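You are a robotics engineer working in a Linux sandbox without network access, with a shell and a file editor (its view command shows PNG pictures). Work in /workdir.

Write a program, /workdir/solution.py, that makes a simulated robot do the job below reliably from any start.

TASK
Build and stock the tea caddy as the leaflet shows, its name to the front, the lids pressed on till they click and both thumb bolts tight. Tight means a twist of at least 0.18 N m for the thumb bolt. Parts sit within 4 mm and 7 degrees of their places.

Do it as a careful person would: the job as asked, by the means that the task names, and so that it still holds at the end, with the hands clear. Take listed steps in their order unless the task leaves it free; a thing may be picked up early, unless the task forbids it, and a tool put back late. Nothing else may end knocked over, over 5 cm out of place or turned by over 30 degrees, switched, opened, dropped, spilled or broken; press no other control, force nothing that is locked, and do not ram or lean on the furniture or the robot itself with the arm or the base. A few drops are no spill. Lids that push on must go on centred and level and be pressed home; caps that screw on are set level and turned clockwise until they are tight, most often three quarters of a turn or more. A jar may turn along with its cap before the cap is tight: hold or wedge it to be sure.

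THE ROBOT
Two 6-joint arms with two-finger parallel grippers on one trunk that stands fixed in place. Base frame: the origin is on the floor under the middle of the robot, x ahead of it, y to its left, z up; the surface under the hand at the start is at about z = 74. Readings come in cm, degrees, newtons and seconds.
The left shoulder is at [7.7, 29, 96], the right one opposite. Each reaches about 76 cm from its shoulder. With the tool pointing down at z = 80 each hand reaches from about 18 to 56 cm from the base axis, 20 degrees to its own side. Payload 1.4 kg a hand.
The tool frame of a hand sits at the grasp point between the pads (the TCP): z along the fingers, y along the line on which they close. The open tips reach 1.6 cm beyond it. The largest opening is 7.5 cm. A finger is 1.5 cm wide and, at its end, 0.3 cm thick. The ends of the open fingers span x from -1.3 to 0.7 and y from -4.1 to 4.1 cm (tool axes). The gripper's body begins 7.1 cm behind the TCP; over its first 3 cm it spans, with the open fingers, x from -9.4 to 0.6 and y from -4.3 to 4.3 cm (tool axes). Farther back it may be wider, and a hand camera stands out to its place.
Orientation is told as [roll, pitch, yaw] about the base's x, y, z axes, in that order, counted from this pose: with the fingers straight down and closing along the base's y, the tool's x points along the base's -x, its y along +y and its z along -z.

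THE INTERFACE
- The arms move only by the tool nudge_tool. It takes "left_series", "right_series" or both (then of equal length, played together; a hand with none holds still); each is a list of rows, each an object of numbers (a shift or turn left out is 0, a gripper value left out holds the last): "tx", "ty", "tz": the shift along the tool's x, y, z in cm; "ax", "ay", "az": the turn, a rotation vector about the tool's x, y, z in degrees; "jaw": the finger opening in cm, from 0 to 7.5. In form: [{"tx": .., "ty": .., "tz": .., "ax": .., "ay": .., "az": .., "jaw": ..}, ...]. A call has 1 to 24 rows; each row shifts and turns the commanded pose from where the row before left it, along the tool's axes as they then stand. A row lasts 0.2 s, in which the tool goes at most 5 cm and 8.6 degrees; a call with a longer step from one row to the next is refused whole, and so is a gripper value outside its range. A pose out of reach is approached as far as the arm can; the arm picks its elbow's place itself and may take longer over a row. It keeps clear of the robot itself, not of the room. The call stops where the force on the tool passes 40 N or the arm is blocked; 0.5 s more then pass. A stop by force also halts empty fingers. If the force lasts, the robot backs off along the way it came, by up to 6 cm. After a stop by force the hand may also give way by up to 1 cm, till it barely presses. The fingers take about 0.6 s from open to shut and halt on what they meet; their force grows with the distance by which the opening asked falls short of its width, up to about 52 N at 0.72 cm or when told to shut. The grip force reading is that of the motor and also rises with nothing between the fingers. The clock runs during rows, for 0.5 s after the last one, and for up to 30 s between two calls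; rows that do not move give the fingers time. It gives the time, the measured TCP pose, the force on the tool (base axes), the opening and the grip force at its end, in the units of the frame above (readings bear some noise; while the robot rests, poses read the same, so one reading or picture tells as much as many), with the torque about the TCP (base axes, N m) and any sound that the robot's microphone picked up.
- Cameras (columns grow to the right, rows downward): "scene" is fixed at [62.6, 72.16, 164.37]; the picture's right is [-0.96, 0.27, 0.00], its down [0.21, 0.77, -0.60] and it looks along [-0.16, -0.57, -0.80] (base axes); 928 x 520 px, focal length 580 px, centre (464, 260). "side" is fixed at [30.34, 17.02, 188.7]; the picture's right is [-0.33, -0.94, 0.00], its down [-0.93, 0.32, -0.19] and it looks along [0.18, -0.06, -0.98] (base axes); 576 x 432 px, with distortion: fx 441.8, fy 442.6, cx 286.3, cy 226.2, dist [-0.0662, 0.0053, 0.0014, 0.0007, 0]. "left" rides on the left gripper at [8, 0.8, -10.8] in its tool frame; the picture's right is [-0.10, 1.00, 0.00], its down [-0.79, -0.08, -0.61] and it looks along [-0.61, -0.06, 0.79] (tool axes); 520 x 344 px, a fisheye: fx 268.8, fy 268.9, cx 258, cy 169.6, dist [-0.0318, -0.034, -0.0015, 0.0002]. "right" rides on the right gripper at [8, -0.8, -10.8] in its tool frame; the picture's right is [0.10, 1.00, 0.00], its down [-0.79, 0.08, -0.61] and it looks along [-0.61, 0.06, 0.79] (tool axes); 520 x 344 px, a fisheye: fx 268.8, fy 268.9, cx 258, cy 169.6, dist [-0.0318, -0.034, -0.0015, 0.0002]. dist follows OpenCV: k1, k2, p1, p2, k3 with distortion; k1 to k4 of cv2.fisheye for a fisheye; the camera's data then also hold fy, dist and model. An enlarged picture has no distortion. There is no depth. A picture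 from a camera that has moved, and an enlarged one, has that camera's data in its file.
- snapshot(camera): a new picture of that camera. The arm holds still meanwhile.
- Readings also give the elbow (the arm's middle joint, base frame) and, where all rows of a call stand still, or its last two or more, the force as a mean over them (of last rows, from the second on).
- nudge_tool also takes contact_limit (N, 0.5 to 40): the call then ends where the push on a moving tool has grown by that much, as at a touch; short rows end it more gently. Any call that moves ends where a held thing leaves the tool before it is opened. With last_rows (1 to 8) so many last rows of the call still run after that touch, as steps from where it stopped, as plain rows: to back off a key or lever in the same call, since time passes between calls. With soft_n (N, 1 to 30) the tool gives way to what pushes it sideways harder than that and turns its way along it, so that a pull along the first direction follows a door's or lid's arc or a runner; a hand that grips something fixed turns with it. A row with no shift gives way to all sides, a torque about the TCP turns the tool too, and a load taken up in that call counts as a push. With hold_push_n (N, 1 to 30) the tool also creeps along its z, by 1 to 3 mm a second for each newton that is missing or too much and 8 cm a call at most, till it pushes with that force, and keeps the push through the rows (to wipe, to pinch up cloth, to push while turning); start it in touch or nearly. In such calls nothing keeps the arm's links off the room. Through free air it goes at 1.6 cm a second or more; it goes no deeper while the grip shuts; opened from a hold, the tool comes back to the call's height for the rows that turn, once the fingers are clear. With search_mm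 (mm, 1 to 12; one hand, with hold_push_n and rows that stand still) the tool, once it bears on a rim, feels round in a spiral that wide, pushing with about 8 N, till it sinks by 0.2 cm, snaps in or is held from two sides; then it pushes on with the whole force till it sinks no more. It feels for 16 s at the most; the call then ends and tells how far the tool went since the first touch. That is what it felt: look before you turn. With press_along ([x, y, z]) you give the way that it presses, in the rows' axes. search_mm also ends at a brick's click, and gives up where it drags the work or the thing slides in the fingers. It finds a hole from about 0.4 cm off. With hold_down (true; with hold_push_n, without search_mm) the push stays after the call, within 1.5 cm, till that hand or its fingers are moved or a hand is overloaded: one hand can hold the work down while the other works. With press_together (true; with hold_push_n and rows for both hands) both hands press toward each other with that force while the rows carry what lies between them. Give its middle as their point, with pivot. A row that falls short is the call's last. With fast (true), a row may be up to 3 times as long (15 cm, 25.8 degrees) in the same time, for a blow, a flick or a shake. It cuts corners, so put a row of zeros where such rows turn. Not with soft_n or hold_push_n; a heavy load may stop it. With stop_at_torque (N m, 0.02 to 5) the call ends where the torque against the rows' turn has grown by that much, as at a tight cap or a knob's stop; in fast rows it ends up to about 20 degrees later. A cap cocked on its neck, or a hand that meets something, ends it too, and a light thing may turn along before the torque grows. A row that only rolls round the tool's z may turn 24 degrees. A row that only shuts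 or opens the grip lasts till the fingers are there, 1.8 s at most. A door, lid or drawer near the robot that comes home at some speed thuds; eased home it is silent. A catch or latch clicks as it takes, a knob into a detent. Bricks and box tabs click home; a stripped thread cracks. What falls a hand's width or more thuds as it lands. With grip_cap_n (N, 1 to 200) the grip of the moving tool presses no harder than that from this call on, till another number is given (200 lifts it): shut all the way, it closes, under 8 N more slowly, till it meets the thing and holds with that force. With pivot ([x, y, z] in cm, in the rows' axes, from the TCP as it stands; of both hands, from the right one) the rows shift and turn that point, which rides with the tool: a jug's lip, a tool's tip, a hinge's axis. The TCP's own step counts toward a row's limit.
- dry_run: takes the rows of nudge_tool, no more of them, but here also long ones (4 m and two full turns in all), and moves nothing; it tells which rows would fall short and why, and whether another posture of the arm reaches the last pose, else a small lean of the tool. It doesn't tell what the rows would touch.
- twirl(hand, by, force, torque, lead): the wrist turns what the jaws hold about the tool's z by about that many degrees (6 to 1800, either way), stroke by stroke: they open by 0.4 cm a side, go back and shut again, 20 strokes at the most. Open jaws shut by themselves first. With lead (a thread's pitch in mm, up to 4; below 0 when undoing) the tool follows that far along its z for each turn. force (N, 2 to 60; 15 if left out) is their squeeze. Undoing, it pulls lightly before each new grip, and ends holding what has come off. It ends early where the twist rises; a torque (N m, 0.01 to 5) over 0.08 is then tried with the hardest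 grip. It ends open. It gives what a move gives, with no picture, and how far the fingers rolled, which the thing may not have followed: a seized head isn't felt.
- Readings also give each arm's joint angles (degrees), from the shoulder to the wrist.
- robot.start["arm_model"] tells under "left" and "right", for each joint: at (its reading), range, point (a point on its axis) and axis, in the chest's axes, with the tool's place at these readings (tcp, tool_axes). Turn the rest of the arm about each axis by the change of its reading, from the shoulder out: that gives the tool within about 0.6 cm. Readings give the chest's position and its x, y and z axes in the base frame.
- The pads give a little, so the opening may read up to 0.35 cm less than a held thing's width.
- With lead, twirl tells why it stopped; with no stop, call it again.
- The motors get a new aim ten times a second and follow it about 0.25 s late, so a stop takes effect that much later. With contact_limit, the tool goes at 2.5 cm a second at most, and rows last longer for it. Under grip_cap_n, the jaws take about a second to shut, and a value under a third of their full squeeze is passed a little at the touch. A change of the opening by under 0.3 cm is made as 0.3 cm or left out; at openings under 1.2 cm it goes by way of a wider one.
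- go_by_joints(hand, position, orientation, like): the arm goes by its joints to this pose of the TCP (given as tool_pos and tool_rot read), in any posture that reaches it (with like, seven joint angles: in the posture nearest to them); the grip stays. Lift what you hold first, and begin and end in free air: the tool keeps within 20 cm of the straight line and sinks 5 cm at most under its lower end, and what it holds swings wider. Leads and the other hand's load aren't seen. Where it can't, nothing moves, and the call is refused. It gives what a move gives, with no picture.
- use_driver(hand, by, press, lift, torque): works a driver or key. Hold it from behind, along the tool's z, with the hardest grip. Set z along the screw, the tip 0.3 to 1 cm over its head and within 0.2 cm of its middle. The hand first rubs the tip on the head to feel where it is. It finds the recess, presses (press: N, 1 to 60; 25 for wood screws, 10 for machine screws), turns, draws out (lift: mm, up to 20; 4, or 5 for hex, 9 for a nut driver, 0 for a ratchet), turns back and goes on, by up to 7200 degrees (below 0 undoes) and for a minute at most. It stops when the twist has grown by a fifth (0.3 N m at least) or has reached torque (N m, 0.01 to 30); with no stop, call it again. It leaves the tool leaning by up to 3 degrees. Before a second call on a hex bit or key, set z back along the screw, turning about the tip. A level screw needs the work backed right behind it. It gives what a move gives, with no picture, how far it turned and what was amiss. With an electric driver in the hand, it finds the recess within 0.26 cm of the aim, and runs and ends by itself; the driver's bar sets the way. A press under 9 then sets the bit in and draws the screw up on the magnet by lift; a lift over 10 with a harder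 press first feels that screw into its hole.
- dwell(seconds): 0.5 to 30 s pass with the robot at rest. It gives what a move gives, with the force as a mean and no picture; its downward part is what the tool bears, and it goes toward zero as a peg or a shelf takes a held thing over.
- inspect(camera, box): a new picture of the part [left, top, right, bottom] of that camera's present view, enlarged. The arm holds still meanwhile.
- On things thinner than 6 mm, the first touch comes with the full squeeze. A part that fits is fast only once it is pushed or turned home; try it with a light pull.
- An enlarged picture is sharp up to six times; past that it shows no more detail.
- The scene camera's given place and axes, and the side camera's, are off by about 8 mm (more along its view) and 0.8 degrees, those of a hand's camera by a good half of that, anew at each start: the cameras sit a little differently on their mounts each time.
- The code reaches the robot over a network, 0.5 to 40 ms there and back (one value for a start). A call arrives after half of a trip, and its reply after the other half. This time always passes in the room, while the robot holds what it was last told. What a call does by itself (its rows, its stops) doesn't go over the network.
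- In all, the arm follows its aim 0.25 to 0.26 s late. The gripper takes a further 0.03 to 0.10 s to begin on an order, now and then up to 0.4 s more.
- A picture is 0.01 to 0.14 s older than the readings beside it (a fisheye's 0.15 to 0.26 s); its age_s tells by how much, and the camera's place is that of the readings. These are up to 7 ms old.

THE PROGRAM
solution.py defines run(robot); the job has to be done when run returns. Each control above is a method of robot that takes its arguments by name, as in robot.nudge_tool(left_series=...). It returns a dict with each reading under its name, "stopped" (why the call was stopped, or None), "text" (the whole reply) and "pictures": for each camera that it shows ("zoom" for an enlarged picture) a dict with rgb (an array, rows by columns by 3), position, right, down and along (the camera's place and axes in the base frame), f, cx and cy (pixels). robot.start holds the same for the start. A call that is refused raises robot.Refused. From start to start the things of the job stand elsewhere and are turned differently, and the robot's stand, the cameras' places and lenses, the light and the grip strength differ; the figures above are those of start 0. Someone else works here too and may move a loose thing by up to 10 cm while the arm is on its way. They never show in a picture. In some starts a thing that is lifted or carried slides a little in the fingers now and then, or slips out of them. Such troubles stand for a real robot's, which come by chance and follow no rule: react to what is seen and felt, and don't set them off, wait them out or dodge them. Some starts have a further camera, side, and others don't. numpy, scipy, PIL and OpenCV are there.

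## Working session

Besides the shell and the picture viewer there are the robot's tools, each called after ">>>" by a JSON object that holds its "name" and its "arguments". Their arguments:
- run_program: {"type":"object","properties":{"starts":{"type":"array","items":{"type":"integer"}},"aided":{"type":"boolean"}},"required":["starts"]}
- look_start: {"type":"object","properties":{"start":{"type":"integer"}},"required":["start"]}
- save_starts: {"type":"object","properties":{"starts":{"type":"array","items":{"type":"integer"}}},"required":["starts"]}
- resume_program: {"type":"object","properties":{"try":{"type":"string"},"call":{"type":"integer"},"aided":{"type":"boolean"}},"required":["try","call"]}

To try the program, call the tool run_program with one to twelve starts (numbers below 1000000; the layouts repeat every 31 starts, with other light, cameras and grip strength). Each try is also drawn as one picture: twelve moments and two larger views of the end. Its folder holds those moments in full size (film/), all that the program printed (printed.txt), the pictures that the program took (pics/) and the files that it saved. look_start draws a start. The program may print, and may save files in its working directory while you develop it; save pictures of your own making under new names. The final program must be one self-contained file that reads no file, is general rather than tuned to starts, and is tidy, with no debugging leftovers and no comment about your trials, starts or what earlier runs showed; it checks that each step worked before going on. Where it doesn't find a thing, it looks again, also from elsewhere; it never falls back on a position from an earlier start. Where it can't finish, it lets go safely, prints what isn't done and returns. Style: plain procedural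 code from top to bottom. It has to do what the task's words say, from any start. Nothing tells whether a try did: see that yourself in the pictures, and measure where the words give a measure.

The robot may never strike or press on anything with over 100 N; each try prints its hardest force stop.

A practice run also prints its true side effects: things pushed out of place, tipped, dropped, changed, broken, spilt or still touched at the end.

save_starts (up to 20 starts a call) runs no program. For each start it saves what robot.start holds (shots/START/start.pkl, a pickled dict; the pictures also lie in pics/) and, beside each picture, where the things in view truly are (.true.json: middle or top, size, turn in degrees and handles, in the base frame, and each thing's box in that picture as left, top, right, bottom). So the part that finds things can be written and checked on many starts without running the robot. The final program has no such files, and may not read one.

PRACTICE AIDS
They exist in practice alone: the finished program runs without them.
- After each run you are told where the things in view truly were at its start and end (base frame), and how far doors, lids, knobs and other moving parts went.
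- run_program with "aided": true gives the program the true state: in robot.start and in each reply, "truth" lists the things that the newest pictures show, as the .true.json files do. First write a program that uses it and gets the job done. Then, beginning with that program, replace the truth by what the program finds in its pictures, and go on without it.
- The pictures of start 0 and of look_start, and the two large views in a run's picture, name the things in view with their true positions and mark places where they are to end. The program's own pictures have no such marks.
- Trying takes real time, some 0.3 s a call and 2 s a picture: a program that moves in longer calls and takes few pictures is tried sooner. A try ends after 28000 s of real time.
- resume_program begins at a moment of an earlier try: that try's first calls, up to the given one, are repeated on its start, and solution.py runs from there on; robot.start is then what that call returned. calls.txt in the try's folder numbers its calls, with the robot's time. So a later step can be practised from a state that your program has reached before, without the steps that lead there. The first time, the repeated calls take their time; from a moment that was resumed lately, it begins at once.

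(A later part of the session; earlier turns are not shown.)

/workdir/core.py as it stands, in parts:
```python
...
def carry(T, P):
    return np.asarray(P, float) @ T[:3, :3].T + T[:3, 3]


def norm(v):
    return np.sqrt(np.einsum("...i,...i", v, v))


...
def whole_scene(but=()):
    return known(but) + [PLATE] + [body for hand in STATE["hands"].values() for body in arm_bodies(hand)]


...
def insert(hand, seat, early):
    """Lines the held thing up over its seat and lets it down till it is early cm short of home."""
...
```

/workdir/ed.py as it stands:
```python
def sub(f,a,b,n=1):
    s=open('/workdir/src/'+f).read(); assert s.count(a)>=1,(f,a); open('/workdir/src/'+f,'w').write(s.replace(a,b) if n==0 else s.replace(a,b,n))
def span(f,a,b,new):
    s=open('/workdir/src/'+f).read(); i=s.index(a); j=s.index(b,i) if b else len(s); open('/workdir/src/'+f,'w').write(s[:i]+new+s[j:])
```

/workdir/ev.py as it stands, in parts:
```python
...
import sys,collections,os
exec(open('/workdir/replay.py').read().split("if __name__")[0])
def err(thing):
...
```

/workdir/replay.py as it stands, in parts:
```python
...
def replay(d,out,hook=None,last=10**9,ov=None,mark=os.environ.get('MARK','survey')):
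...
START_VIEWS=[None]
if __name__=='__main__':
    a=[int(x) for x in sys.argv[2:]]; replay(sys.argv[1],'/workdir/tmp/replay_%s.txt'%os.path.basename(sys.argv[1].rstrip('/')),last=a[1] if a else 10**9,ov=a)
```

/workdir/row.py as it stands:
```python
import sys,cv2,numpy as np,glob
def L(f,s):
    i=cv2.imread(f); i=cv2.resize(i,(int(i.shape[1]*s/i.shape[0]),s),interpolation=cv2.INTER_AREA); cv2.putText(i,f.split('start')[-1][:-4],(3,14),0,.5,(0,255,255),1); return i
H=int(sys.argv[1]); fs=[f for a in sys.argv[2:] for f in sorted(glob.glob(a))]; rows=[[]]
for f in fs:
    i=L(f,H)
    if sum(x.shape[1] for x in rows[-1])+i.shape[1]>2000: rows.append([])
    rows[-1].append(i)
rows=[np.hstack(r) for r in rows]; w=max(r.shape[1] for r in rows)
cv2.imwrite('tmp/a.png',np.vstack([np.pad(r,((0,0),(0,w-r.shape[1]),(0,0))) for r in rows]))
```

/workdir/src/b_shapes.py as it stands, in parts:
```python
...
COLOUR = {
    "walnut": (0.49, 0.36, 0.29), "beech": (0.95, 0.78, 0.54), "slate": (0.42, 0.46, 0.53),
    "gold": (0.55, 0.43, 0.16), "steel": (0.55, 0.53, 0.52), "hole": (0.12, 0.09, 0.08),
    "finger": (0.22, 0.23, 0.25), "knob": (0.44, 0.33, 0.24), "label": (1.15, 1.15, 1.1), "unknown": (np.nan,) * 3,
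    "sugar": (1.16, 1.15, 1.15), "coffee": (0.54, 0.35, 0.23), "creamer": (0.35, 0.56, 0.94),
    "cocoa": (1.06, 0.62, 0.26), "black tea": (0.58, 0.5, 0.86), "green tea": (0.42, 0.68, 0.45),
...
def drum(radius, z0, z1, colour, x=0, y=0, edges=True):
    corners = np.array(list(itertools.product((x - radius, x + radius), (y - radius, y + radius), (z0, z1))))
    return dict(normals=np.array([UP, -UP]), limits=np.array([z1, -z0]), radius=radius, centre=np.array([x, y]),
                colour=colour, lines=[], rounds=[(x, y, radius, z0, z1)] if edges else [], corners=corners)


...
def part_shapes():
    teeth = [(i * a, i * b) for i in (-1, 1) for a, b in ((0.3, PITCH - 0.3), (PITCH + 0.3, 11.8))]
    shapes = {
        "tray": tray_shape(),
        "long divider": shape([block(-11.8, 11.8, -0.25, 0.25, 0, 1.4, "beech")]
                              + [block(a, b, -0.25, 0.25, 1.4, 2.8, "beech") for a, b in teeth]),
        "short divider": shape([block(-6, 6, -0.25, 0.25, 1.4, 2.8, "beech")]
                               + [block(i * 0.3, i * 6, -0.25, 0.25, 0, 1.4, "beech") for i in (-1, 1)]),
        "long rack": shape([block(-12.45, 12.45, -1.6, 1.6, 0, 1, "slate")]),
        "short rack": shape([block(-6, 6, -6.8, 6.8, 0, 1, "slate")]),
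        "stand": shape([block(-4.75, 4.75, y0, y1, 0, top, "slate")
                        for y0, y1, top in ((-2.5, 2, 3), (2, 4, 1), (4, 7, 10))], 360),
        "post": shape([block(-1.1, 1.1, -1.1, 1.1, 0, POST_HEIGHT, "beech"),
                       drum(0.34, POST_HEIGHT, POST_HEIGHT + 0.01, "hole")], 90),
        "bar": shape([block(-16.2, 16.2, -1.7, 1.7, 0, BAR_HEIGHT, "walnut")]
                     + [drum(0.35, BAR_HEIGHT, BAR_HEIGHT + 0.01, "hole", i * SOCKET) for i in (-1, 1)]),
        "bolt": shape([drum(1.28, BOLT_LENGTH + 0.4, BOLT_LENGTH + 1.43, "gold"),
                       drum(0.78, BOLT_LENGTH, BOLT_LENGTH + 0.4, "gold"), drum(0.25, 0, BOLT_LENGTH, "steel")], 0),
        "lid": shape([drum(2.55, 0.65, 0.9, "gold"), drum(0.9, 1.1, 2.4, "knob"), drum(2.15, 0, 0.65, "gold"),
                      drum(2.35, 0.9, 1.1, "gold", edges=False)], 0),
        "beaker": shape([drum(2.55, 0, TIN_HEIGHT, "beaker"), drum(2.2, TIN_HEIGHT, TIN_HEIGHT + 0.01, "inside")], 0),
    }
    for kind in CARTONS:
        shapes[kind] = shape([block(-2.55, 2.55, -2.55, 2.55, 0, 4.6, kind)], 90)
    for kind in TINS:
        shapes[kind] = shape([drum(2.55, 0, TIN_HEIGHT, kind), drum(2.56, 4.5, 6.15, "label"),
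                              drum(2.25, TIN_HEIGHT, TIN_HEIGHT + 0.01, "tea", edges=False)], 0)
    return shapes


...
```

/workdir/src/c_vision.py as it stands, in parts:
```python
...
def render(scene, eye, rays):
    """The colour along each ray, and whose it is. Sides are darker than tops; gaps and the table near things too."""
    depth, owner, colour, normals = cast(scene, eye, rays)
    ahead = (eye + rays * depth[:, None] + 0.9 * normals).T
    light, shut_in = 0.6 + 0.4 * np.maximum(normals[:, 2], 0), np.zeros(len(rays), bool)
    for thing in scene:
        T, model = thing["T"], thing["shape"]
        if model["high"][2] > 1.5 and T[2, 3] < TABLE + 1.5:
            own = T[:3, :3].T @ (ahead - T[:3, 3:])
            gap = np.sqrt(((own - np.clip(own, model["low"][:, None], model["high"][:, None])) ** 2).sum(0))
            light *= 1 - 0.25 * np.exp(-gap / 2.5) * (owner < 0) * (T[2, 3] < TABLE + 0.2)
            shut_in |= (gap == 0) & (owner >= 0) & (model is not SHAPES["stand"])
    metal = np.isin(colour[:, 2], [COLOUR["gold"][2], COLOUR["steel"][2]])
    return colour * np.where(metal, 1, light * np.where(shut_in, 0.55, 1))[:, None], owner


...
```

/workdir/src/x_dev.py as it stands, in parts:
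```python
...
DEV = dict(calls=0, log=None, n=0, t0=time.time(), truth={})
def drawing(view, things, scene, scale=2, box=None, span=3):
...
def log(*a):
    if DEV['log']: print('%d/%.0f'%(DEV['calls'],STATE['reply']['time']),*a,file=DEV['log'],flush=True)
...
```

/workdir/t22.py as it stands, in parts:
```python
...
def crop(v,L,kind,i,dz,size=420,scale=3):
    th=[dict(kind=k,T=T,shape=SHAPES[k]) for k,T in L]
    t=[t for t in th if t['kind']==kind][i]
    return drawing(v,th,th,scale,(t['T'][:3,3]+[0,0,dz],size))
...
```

View /workdir/tmp/a.png

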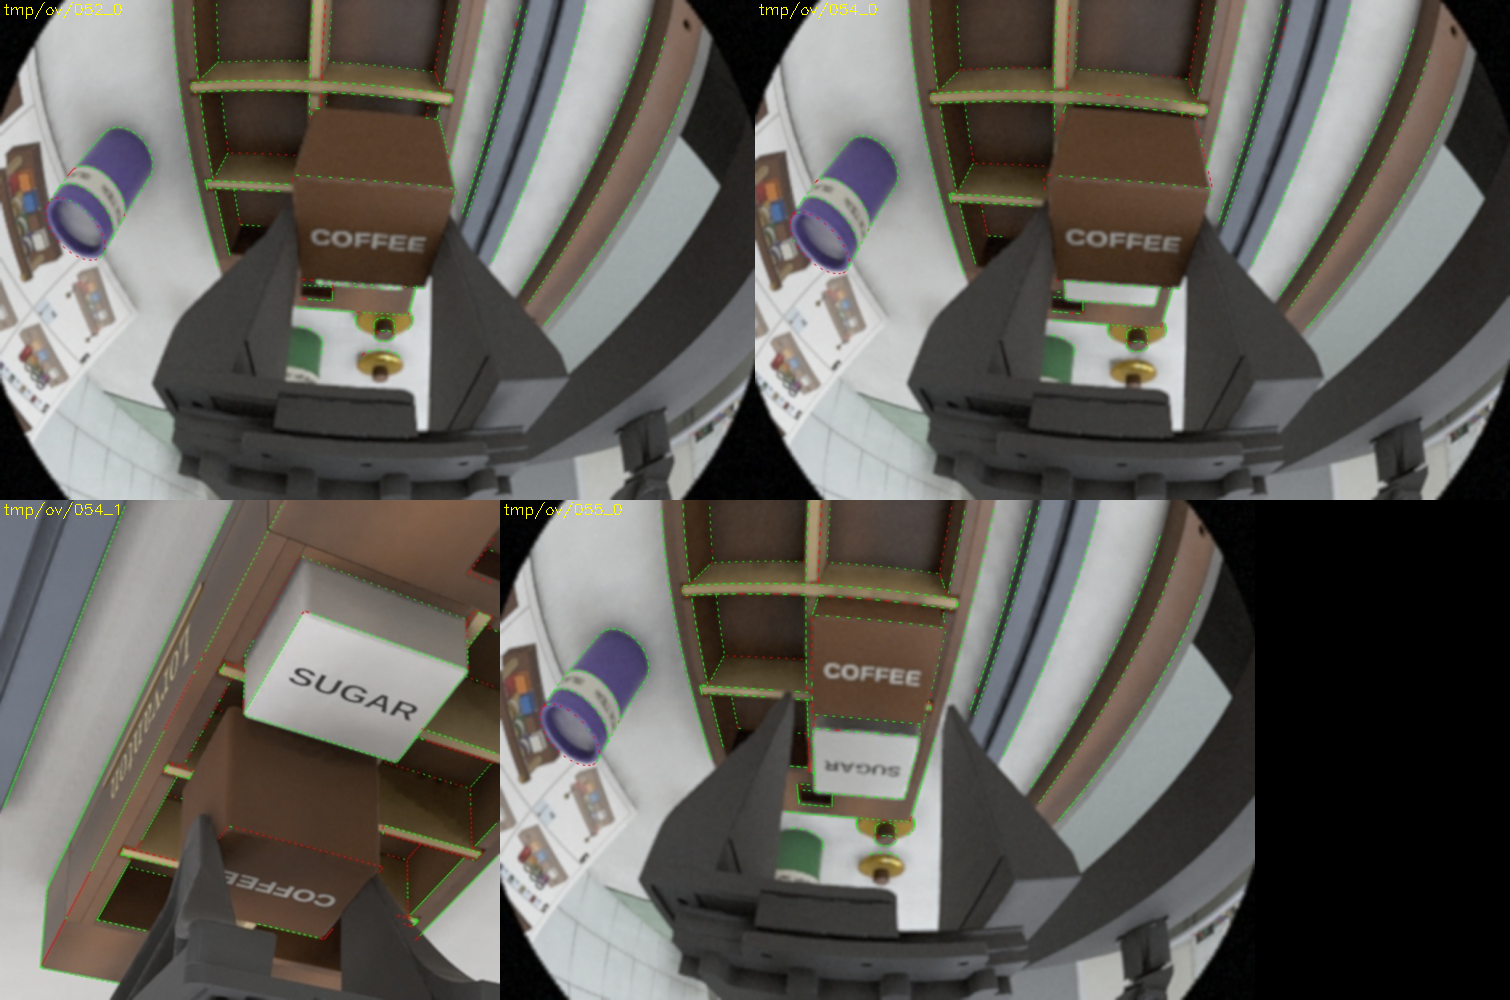

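```bash
cd /workdir; grep "MARK" runs/026_start4/log.txt | awk '{print $1,$3}' | tr '\n' ';'; echo; awk '/MARK 13/,/MARK 14/' runs/026_start4/log.txt | cut -c1-200 | awk '!/drive l 1  True/' | sed 's/dq \[[^]]*\] eq \[[^]]*\]//' | head -60
```

```text
16/51 survey;47/93 0;81/141 1;111/184 2;144/236 3;174/283 4;205/324 5;255/410 6;292/475 7;317/511 8;350/555 9;385/603 10;424/653 11;456/696 12;486/740 13;571/858 14;624/938 15;686/1025 16;724/1075 17;789/1175 18;820/1220 19;910/1405 20;1002/1583 21;
486/740 MARK 13 real 1632
486/740 PLAN lid 1.0 left [45. 10. -0.] [0.   0.   2.26] direct 1s
487/740   TEXT nudge_tool stops so far: 1, the hardest at 40 N
487/747   drive l 20  True  e [ 0.06 -0.26 -0.06] F [ 0. -1.  1.] o 4.25
488/747 look#114 lid 0.90  le0.90/42 d [0.13 0.01 0.   0.   0.   0.  ] at [-12.75 -15.2    0.     0.     0.    90.01] 
489/747   TEXT nudge_tool stops so far: 1, the hardest at 40 N
489/749   drive l 6  True  e [-0.06  0.03 -0.1 ] F [ 0. -0.  1.] o 4.25
490/749 look#115 lid 0.83  le0.83/51 d [-0.03  0.04  0.    0.    0.    0.  ] at [-12.8  -15.24   0.     0.     0.    89.95] 
491/749   TEXT nudge_tool stops so far: 1, the hardest at 40 N
492/751   TEXT nudge_tool stops so far: 1, the hardest at 40 N
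493/752   TEXT nudge_tool stops so far: 1, the hardest at 40 N
493/753   drive l 3  True  e [-0.15  0.05  0.04] F [-0. -1.  4.] o 4.25
494/753   TEXT nudge_tool stops so far: 1, the hardest at 40 N
495/754   TEXT nudge_tool stops so far: 1, the hardest at 40 N
496/755   TEXT nudge_tool stops so far: 1, the hardest at 40 N
496/756   drive l 3  True  e [0.27 0.   0.13] F [ 0.  0. -1.] o 1.63
497/756 look#116 lid 0.43 x2 le0.43/41 d [ 0.33  0.26  0.24  0.55 -0.55 -0.  ] at [-13.1  -14.73   1.97   0.44  -0.82  90.18] 
498/756   TEXT nudge_tool stops so far: 1, the hardest at 40 N
499/763   TEXT nudge_tool stops so far: 1, the hardest at 40 N
499/764   drive l 24  True  e [ 0.03 -0.02 -0.17] F [ 0. -0.  1.] o 1.63
501/764 look#117 lid 0.69  le0.58/36 sc0.76/60 d [-0.41 -0.34  0.02 -0.74  0.71  0.01] at [ 2.77  2.82 10.68 -0.72  0.16 30.09] 
502/764 look#118 camomile 0.85  le0.85/535 d [-0.01  0.02  0.01 -0.1  -0.07 -0.  ] at [  2.99   3.05   1.21  -0.1   -0.07 -30.  ] true [3.  3.1 1.2] yaw 90 tilt 0
503/764   TEXT nudge_tool stops so far: 1, the hardest at 40 N
503/768   drive l 2  True  e [-0.04  0.11 -0.16] F [2. 0. 1.] o 1.63
504/768   TEXT nudge_tool stops so far: 1, the hardest at 40 N
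505/769   TEXT nudge_tool stops so far: 1, the hardest at 40 N
506/770   TEXT nudge_tool stops so far: 1, the hardest at 40 N
508/771 look#119 lid 0.66 x2 le0.65/38 sc0.67/73 d [ 0.1   0.16 -0.42  6.06 -5.39 -0.  ] at [ 3.02  3.23  8.48  5.88 -5.4  29.7 ] 
509/771   TEXT nudge_tool stops so far: 1, the hardest at 40 N
509/774   drive l 2  True  e [-0.12 -0.04 -0.07] F [-1.  1.  0.] o 1.63
510/774   TEXT nudge_tool stops so far: 1, the hardest at 40 N
511/775   TEXT nudge_tool stops so far: 1, the hardest at 40 N
512/776   TEXT nudge_tool stops so far: 1, the hardest at 40 N
513/777   TEXT nudge_tool stops so far: 1, the hardest at 40 N
515/778 look#120 lid 0.60 x2 le0.53/37 sc0.63/70 d [-0.01  0.02 -0.03  0.63 -0.4   0.  ] at [ 3.14  2.97  8.72  0.58 -0.52 29.69] 
516/778   TEXT nudge_tool stops so far: 1, the hardest at 40 N
517/781   TEXT nudge_tool stops so far: 1, the hardest at 40 N
518/782   TEXT nudge_tool stops so far: 1, the hardest at 40 N
519/783   TEXT nudge_tool stops so far: 1, the hardest at 40 N
520/784   TEXT nudge_tool stops so far: 1, the hardest at 40 N
522/785 look#121 lid 0.57 x2 le0.53/41 sc0.59/70 d [ 0.18  0.16 -0.49  8.56 -8.43  0.2 ] at [ 3.05  3.35  8.48  8.58 -8.57 29.59] 
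523/785   TEXT nudge_tool stops so far: 1, the hardest at 40 N
523/788   drive l 3 T True  e [ 3.41 -0.94 -0.61] F [ 2. -0.  7.] o 1.63
524/788   TEXT nudge_tool stops so far: 1, the hardest at 40 N
525/790   TEXT nudge_tool stops so far: 1, the hardest at 40 N
526/791   TEXT nudge_tool stops so far: 1, the hardest at 40 N
526/792   drive l 3  False  e [ 0.28  0.   -1.72] F [ 1.  1. -1.] o 1.63
526/792   drive l 1  False  e [ 0.28  0.   -1.72] F [ 1.  1. -1.] o 1.63
526/792   drive l 3  False  e [ 0.28  0.   -1.72] F [ 1.  1. -1.] o 1.63
529/792 look#122 lid 0.87 x2 le0.80/42 sc0.86/69 ri0.99/31 d [ -0.11  -0.14   0.99 -15.38  15.01  -0.3 ] at [ 4.34  7.31  9.1  -6.02  4.   29.28] 
530/792   TEXT nudge_tool stops so far: 1, the hardest at 40 N
530/797   drive l 5  True  e [ 0.15  0.35 -0.16] F [ 3. -1.  0.] o 1.63
531/797   TEXT nudge_tool stops so far: 1, the hardest at 40 N
533/798 look#123 lid 0.43 x2 le0.55/36 sc0.37/61 d [-0.01 -0.01  0.01 -0.25  0.03 -0.01] at [ 2.83  2.95  9.04 -0.53 -0.22 30.11] 
534/798   TEXT nudge_tool stops so far: 1, the hardest at 40 N
535/801   TEXT nudge_tool stops so far: 1, the hardest at 40 N
536/802   TEXT nudge_tool stops so far: 1, the hardest at 40 N
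537/803   TEXT nudge_tool stops so far: 1, the hardest at 40 N
538/804   TEXT nudge_tool stops so far: 1, the hardest at 40 N
540/805 look#124 lid 0.44 x2 le0.53/35 sc0.40/64 d [-0.   -0.    0.   -0.15 -0.01 -0.  ] at [ 2.96  2.97  9.16 -0.25 -0.11 29.99] 
```

```bash
cd /workdir; grep -n -B6 -A3 "TEXT.*stopped\|TEXT.*force" runs/026_start4/log.txt | grep -v "stops so far: 1, the hardest at 40 N$" | cut -c1-260 | head -30;  awk '/MARK 13/,/MARK 14/' runs/026_start4/log.txt | grep -v "TEXT nudge_tool stops" | sed -n '26,36p' | cut -c1-220; python3 row.py 430 runs/026_start4/ov/11[679]_*.jpg runs/026_start4/ov/123_*.jpg
```

```text
68-94/163   drive l 18  True dq [-19.93 -50.3   79.89 -33.6   -4.36  -9.54] eq [ 0.12 -0.04  0.47 -0.26 -0.24 -0.08] e [-0.26 -0.04 -0.08] F [-1. -0.  2.] o 0.41
69-97/163 look#19 short divider 0.78  le0.99/8 sc0.82/70 ri0.50/16 d [-0.02 -0.01  0.32 -0.72  1.19 -0.2 ] at [  0.24  -0.34   6.41  -0.81   1.31 -90.46] true [ 0.2 -0.2  6. ] yaw 0 tilt 1
70-98/163 look#20 tray 0.76  le0.76/402 d [ 0.03 -0.03  0.   -0.    0.    0.12] at [0. 0. 0. 0. 0. 0.] 
71-99/168   drive l 2  True dq [-1.26  4.03 -0.34 -2.83 -1.55  0.03] eq [ 0.3   0.37 -0.24  0.13  0.43  0.1 ] e [ 0.01 -0.05 -0.11] F [-2. -0.  2.] o 0.41
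72-102/168 look#21 short divider 0.80 x3 le0.79/5 sc0.80/64 d [-0.09  0.01  0.01 -0.2  -0.07 -0.11] at [  0.07  -0.01   4.26  -0.6   -0.28 -90.39] true [0.  0.1 3.9] yaw 0 tilt 0
73-103/174   drive l 4 T True dq [-0.28  1.95  1.18 -3.56 -0.32  0.34] eq [ 0.24 -1.85  0.11  1.25  0.24  0.08] e [-0.04 -0.07  0.9 ] F [-8.  2. 10.] o 0.41
74:104/174   TEXT nudge_tool the left tool went since the first touch: [0.01, 0.0, -2.3] | stopped in row 3 (left hand): it sank and bears again, or is held from two sides; the commanded pose is now the measured one
75-104/178   press 8 {'search_mm': 4} [-0.01 -0.   -2.21] [-2.5, 0.8, 2.4]
76-107/178 look#22 short divider 0.78  le0.00/1 ri0.78/23 sc0.79/50 d [ 0.   -0.04 -0.09 -0.27  1.78  0.11] at [  0.02  -0.08   1.49  -0.43  -1.27 -89.84] true [0.  0.1 1.3] yaw 1 tilt 1
77-108/182   drive l 2 T True dq [-0.08  1.05  1.76 -4.22 -0.05 -0.24] eq [ 0.05 -0.96 -0.65  2.04  0.01 -0.06] e [-0.01 -0.02  0.57] F [-5.  0. 12.] o 0.41
78:109/182   TEXT nudge_tool stops so far: 1, the hardest at 40 N | stopped in row 1 (left hand): the force on the tool passed its limit at 40 N (the readings are from after the stop); the commanded pose is now the measured one
80-110/184   drive l 4  True dq [ 0.01 -6.8  -1.83  8.69  0.    0.01] eq [-0.1  -0.12  0.12 -0.09 -0.09 -0.  ] e [-0.01  0.07  0.05] F [-0.  0. -2.] o 1.6
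81-111/184 look#23 short divider 0.89  le0.89/21 d [ 0.01  0.06 -0.02 -0.05 -0.    0.13] at [  0.06  -0.01   1.18  -0.05  -0.   -89.87] true [0.  0.1 1.2] yaw 0 tilt 0
--
109-131/216   drive r 1  True dq [ 0.03 -0.2   0.73 -0.58  0.14  0.01] eq [-0.13 -0.11  0.56 -0.58  0.11 -0.01] e [ 0.12 -0.1  -0.13] F [1. 2. 0.] o 0.41
111-132/216   drive r 1  True dq [ 0.13  0.1  -0.54  0.57 -0.11  0.  ] eq [-0.02  0.16 -0.51  0.52 -0.18 -0.04] e [-0.03  0.02  0.08] F [-1. -2. -0.] o 0.41
112-135/216 look#29 short divider 0.73 x3 ri0.89/10 le0.71/147 d [-0.   -0.    0.    0.06  0.3   0.12] at [  5.78  -0.01   4.48   0.13   0.14 -89.8 ] true [5.8 0.1 4.3] yaw 0 tilt 1
114-136/222   drive r 4 T True dq [-0.07  0.9   1.43 -2.29 -0.14  0.19] eq [ 0.06 -0.47 -0.88  0.94  0.13 -0.07] e [0.09 0.16 0.8 ] F [-2. -0.  5.] o 0.41
115:137/222   TEXT nudge_tool the right tool went since the first touch: [-0.27, -0.13, -0.73] | stops so far: 1, the hardest at 40 N | stopped in row 3 (right hand): it sank and bears again, or is held from two sides; the commanded pose is now the measured on
116-137/228   press 8 {'search_mm': 4} [-0.11 -0.29 -0.65] [-1.2, -2.8, 0.4]
117-140/228 look#30 short divider 0.69  ri0.87/7 le0.63/126 sc0.60/35 d [-0.11 -0.    0.14  0.14  3.04 -0.17] at [  5.76  -0.06   3.5    1.88   5.32 -89.27] true [ 5.8 -0.   3.3] yaw 1 tilt 5
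--
318-279/444 look#64 cocoa 0.66 x3 le0.73/28 sc0.65/100 d [-0.01 -0.   -0.01  0.04  0.08 -0.04] at [  8.57  -2.94   4.37   0.22   0.04 179.89] true [ 8.6 -2.8  4.3] yaw 1 tilt 1
320-280/449   drive l 1  True dq [ 0.24 -0.12  0.14 -0.44  0.2   0.38] eq [-0.    0.03 -0.02  0.04  0.03  0.04] e [-0.01  0.01 -0.02] F [ 1.  1. -2.] o 4.93
321-283/449 look#65 cocoa 0.64 x4 le0.68/28 sc0.63/100 d [-0.    0.01  0.    0.06  0.04 -0.  ] at [   8.62   -2.89    4.39    0.16   -0.08 -179.91] true [ 8.7 -2.7  4.3] yaw 1 tilt 0
323-284/455   drive l 4 T True dq [ 0.1   1.56  1.11 -2.87 -0.02  0.01] eq [-0.08 -0.94 -0.54  1.15 -0.22 -0.02] e [ 0.13 -0.06  0.8 ] F [-0.  2.  5.] o 4.93
324:285/455   TEXT nudge_tool the left tool went since the first touch: [-0.29, 0.05, -2.49] | stops so far: 1, the hardest at 40 N | stopped in row 3 (left hand): it sank and bears again, or is held from two sides; the commanded pose is now the measured one
325-285/469   press 8 {'search_mm': 4} [-0.29  0.09 -2.44] [-0.2, 0.5, 2.1]
326-288/469 look#66 cocoa 0.92  le0.95/21 sc0.91/46 ri0.90/24 d [-0.18  0.02 -0.06 -0.13  0.57 -0.1 ] at [   8.8    -3.03    1.42    0.4     0.51 -178.97] true [ 8.7 -2.9  1.4] yaw 2 tilt 1
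--
515/778 look#120 lid 0.60 x2 le0.53/37 sc0.63/70 d [-0.01  0.02 -0.03  0.63 -0.4   0.  ] at [ 3.14  2.97  8.72  0.58 -0.52 29.69] 
516/781   drive l 1  True dq [-0.39  1.01 -2.59  2.29 -0.32 -0.07] eq [-0.04  0.03 -0.27  0.32  0.05  0.05] e [-0.    0.06  0.11] F [-4.  2. -2.] o 1.63
517/782   drive l 1  True dq [ 0.06 -0.    0.24 -0.32 -0.06 -0.06] eq [-0.01 -0.12 -0.15  0.15  0.17  0.01] e [0.04 0.04 0.15] F [-0. -1. -1.] o 1.63
518/783   drive l 1  True dq [ 0.01  0.12  0.14 -0.15 -0.17 -0.02] eq [-0.01 -0.15  0.98 -0.76 -0.04  0.02] e [-0.09  0.03 -0.3 ] F [ 1. -1.  0.] o 1.63
519/784   drive l 1  True dq [ 0.02  0.16 -0.99  0.76  0.04 -0.02] eq [-0.04  0.24 -0.24  0.47  0.02 -0.01] e [-0.11  0.09 -0.06] F [-2.  1. -1.] o 1.63
520/785   drive l 1  True dq [ 0.05 -0.23  0.23 -0.47 -0.02  0.  ] eq [-0.01  0.21 -0.14 -0.08  0.07  0.04] e [ 0.07 -0.   -0.11] F [ 1. -0. -1.] o 1.63
522/785 look#121 lid 0.57 x2 le0.53/41 sc0.59/70 d [ 0.18  0.16 -0.49  8.56 -8.43  0.2 ] at [ 3.05  3.35  8.48  8.58 -8.57 29.59] 
523/788   drive l 3 T True dq [ -0.39  23.12 -40.21  29.12  -1.07  -0.73] eq [ -0.19  -3.85   5.23 -14.75  -0.04  -0.15] e [ 3.41 -0.94 -0.61] F [ 2. -0.  7.] o 1.63
526/792   drive l 3  False dq [ 0.04  0.34 -7.2   7.14 -0.02  0.03] eq [-0.08 -1.04  5.55 -5.7   0.08 -0.07] e [ 0.28  0.   -1.72] F [ 1.  1. -1.] o 1.63
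526/792   drive l 1  False dq [ 0.03  2.23 -3.59  4.97  0.04  0.04] eq [-0.07 -1.03  5.55 -5.7   0.08 -0.07] e [ 0.28  0.   -1.72] F [ 1.  1. -1.] o 1.63
526/792   drive l 3  False dq [-0.   -0.11 -5.2   5.3  -0.   -0.  ] eq [-0.07 -1.03  5.55 -5.7   0.08 -0.07] e [ 0.28  0.   -1.72] F [ 1.  1. -1.] o 1.63
```

View /workdir/tmp/a.png

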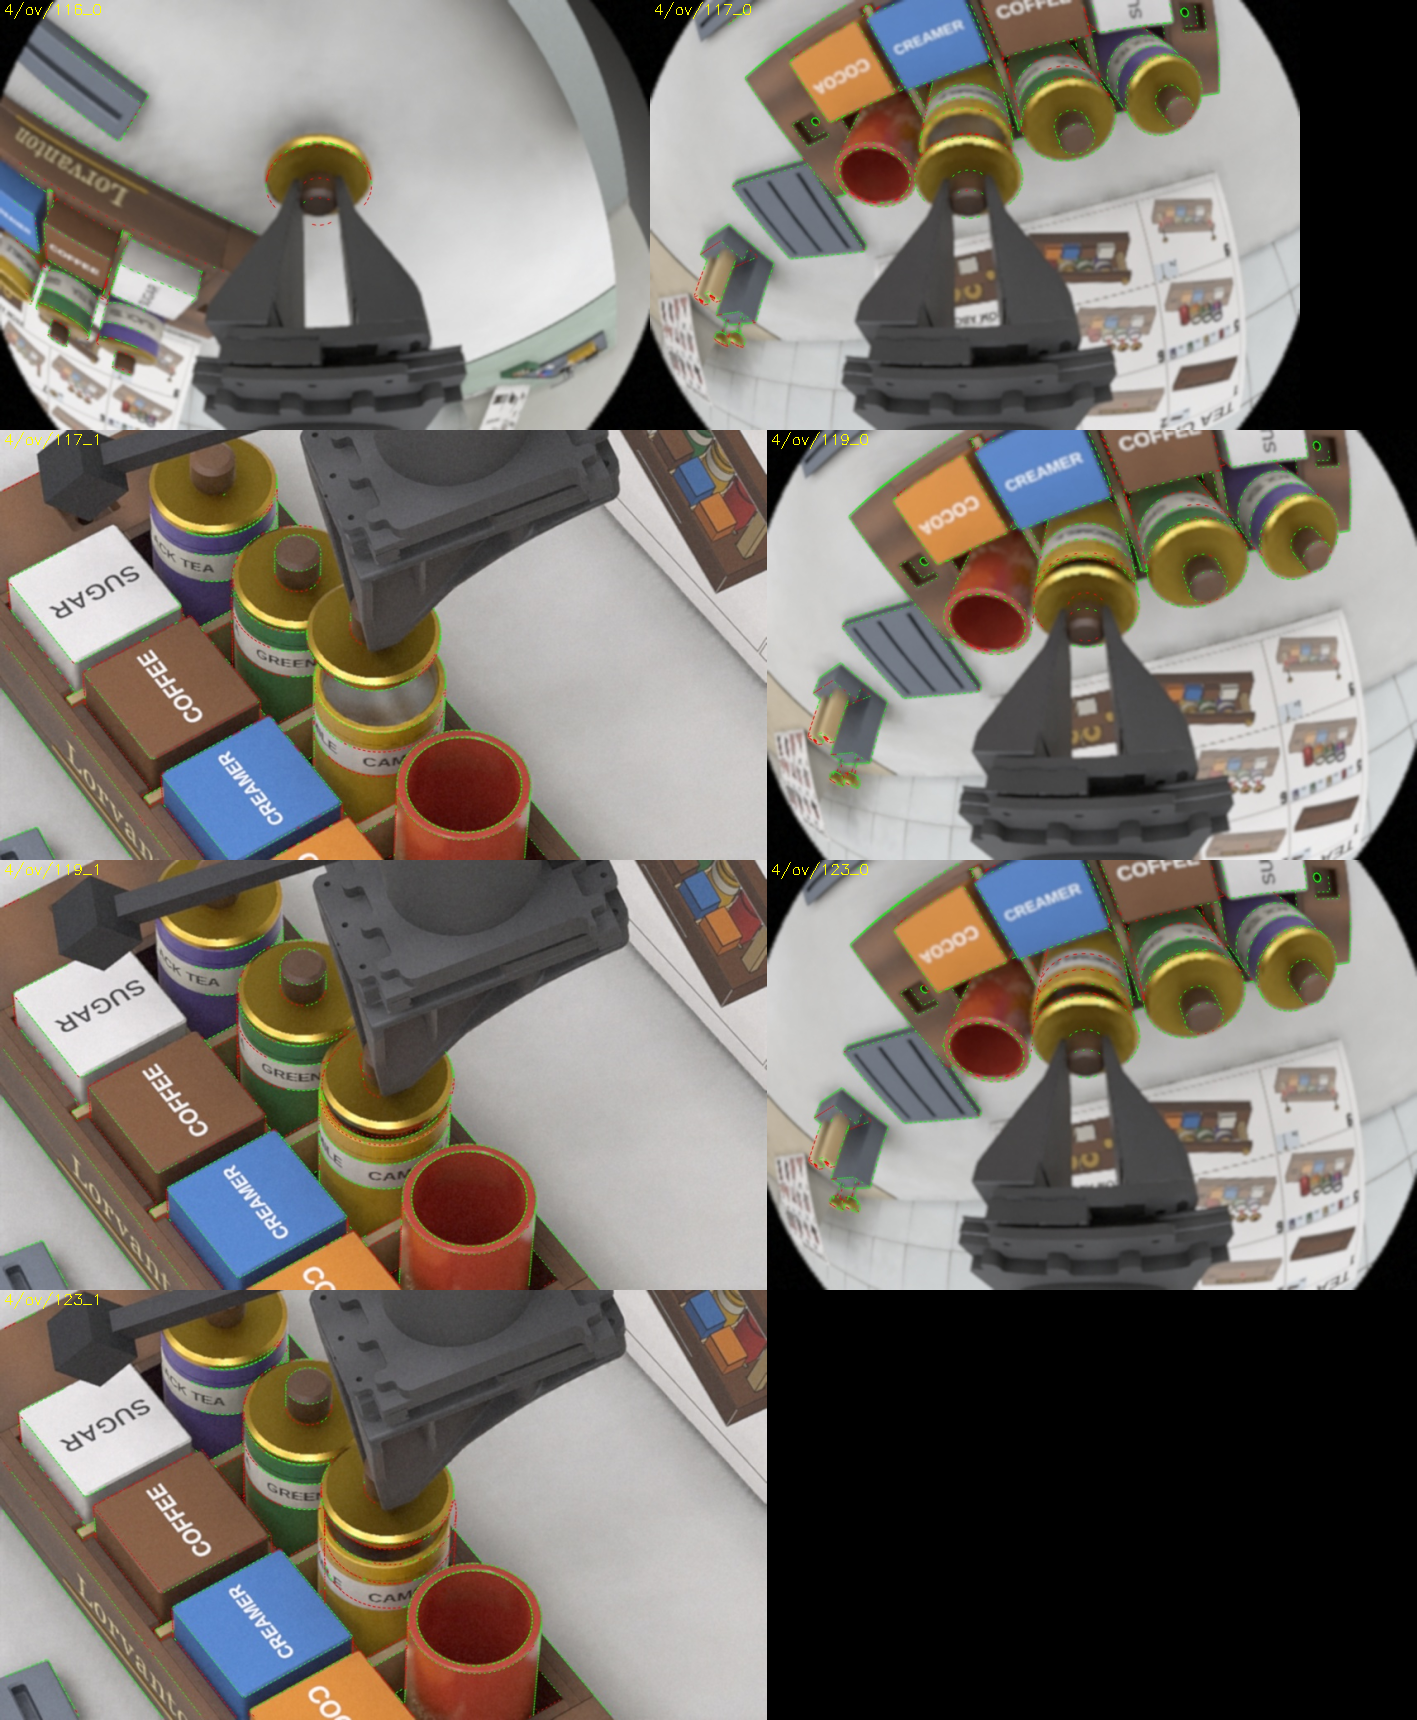

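```bash
cd /workdir; export OMP_NUM_THREADS=1; cat > /tmp/p5.py <<'E'
import sys; sys.path.insert(0,'/workdir')
from ed import *
sub('b_shapes.py','''drum(2.55, 0.65, 0.9, "gold"), drum(0.9, 1.1, 2.4, "knob"), drum(2.15, 0, 0.65, "gold"),
                      drum(2.35, 0.9, 1.1, "gold", edges=False)], 0),''','''drum(2.35, 0.9, 1.1, "gold", edges=False), drum(2.55, 0.65, 0.9, "brass"),
                      drum(0.9, 1.1, 2.4, "knob"), drum(2.15, 0, 0.65, "shade")], 0),''')
sub('b_shapes.py','''"hole": (0.12, 0.09, 0.08),''','''"hole": (0.12, 0.09, 0.08),
    "brass": (0.72, 0.56, 0.17), "shade": (0.35, 0.27, 0.13),''')
sub('c_vision.py','''[COLOUR["gold"][2], COLOUR["steel"][2]]''','''[COLOUR[name][2] for name in ("gold", "brass", "steel")]''')
E
python3 /tmp/p5.py; ./build.sh; cat > crop.py <<'E'
"""crop.py run mark look... : enlarged overlays round the thing of these looks."""
import sys
exec(open('/workdir/replay.py').read().split("if __name__")[0])
want=[int(x) for x in sys.argv[3:]]; tiles=[]
_l=look
def look(hand,thing,*a,**k):
    s=_l(hand,thing,*a,**k)
    if DEV['n'] in want:
        c=carry(thing['T'],(thing['shape']['low']+thing['shape']['high'])/2); size=max(thing['shape']['high']-thing['shape']['low'])
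        for v in DEV['last'][0]:
            px=v['focal'][0]/norm(c-v['camera']['T'][:3,3])*min(size,14)*1.5; sc=480/px
            for things in ([],[thing]):
                im=drawing(v,things,whole_scene(),sc,(c,480)); cv2.putText(im,'%d %.2f'%(DEV['n'],s),(3,14),0,.5,(0,255,255),1); tiles.append(im)
    return s
import json
n0=max([0]+[int(l.split('look#')[1].split()[0]) for l in open(sys.argv[1]+'/log.txt').read().split('MARK '+sys.argv[2]+' ')[0].split('\n') if 'look#' in l])
replay(sys.argv[1],'/workdir/tmp/crop.txt',last=max(want),mark=sys.argv[2])
tiles+=[0*tiles[0]]*(-len(tiles)%4); cv2.imwrite('/workdir/tmp/a.png',np.vstack([np.hstack(tiles[i:i+4]) for i in range(0,len(tiles),4)]))
E
python3 crop.py runs/026_start4 13 115 116 119; grep look tmp/crop.txt | cut -c1-150
```

```text
487/747 look#114 lid 0.86  le0.86/36 d [ 0.14 -0.02  0.    0.    0.    0.  ] at [-12.72 -15.18   0.     0.     0.    90.01] 
489/749 look#115 lid 0.86  le0.86/50 d [ 0.    0.03  0.    0.    0.   -0.  ] at [-12.76 -15.13   0.     0.     0.    89.89] 
496/756 look#116 lid 0.83  le0.83/42 d [-0.01 -0.03  0.13  0.16 -0.36  0.  ] at [-12.85 -14.9    1.82  -0.11  -0.63  89.8 ] 
499/764 look#117 lid 0.69  le0.72/41 sc0.66/52 d [-0.03 -0.01  0.08 -0.43  0.49 -0.01] at [ 2.77  2.83 10.67 -0.79  0.12 30.06] 
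501/764 look#118 camomile 0.84  le0.84/550 d [-0.01  0.02  0.01 -0.02 -0.06 -0.  ] at [  2.99   3.05   1.21  -0.02  -0.06 -30.  ] true [3.  3.1 1.2] y
506/771 look#119 lid 0.61 x2 le0.60/38 sc0.62/55 d [-0.   -0.01 -0.02  0.09 -0.11  0.  ] at [ 3.01  3.05  8.87 -0.17 -0.19 29.93] 
```

View /workdir/tmp/a.png

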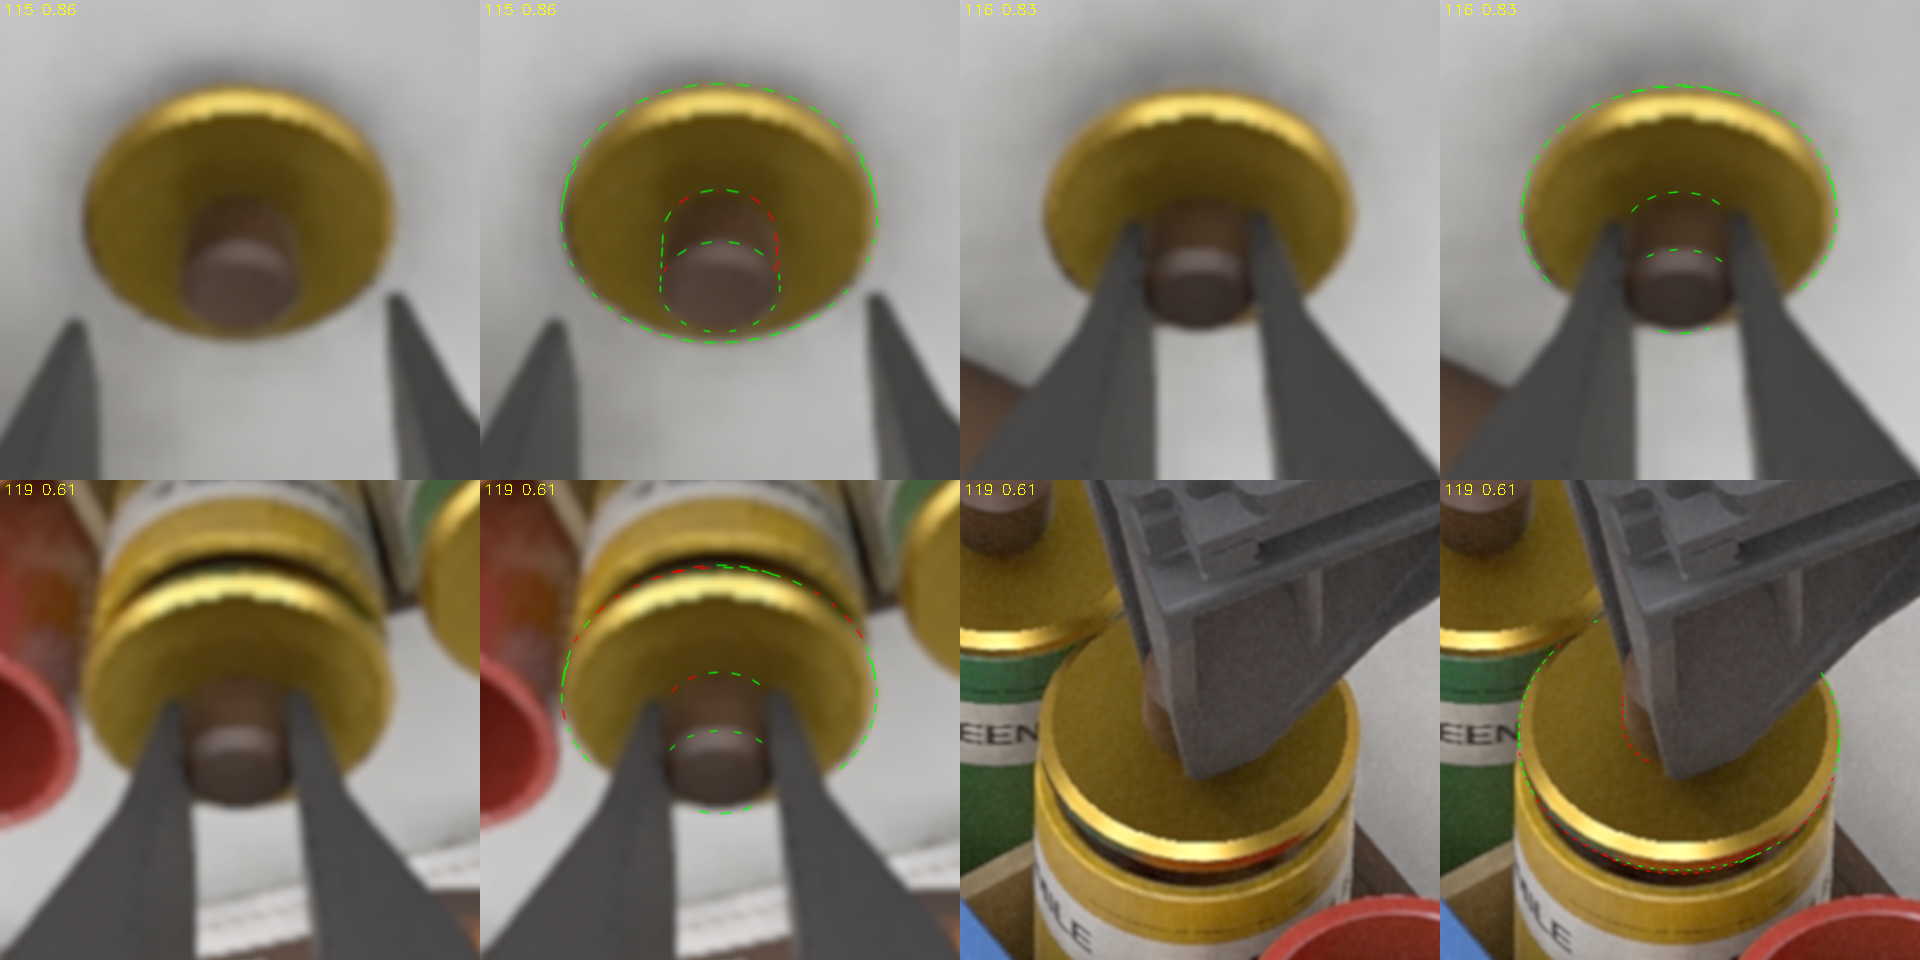

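```bash
cd /workdir; ls; wc -l src/*; cat build.sh; cat e2.py; cat ed.py
```

```text
__pycache__
both.sh
build.sh
bundle.py
core.py
crop.py
dev.py
e1.py
e2.py
e3.py
e4.py
e5.py
e6.py
ed.py
ev.py
evs.py
kin.py
mock.py
models.py
mont.py
pics
replay.py
row.py
runs
shots
solution.py
src
start0
t1.py
t10.py
t11.py
t12.py
t13.py
t14.py
t15.py
t16.py
t17.py
t18.py
t19.py
t2.py
t20.py
t21.py
t22.py
t23.py
t24.py
t25.py
t26.py
t27.py
t28.py
t3.py
t4.py
t5.py
t6.py
t7.py
t8.py
t9.py
tmp
vis.py
  180 src/a_head.py
  135 src/b_shapes.py
  199 src/c_vision.py
  262 src/d_belief.py
  122 src/e_motion.py
  186 src/f_find.py
  191 src/g_plan.py
  136 src/h_look.py
  298 src/i_handle.py
  102 src/j_bolts.py
   13 src/w_run.py
  111 src/x_dev.py
 1935 total
#!/bin/bash
# build.sh [dev file]: joins the parts into solution.py
cd /workdir; cat src/[a-w]_*.py > core.py
if [ -n "$1" ]; then cat core.py src/x_dev.py "$1" > solution.py; else cp core.py solution.py; fi
def run(robot):
    begin(robot); print('survey',survey(least=3),end='; '); tray=things_of('tray')[0]
    if tray['T'][1,0]>0: put(tray,tray['T']@spin(180),None,sliding(.3,.5))
    STATE['front']=min(corners_of(t)[:,0].min() for t in known())
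    mark('survey'); seats=all_seats(); bad=0
    for n in range(20):
        ok=fill(seats[n],seats); mark(n)
        if not ok: print('FAILED',n,seats[n]['kind'],end='; '); bad+=1
        if any(h['holds'] for h in STATE['hands'].values()) or bad>1 or not ok and n in (0,1,2,3,15,16,17,18,19): return
    for n in (18,19): print(tighten(seats[n]),end='; '); mark(n+2)
    for h in STATE['hands'].values(): park(h)
def sub(f,a,b,n=1):
    s=open('/workdir/src/'+f).read(); assert s.count(a)>=1,(f,a); open('/workdir/src/'+f,'w').write(s.replace(a,b) if n==0 else s.replace(a,b,n))
def span(f,a,b,new):
    s=open('/workdir/src/'+f).read(); i=s.index(a); j=s.index(b,i) if b else len(s); open('/workdir/src/'+f,'w').write(s[:i]+new+s[j:])
```

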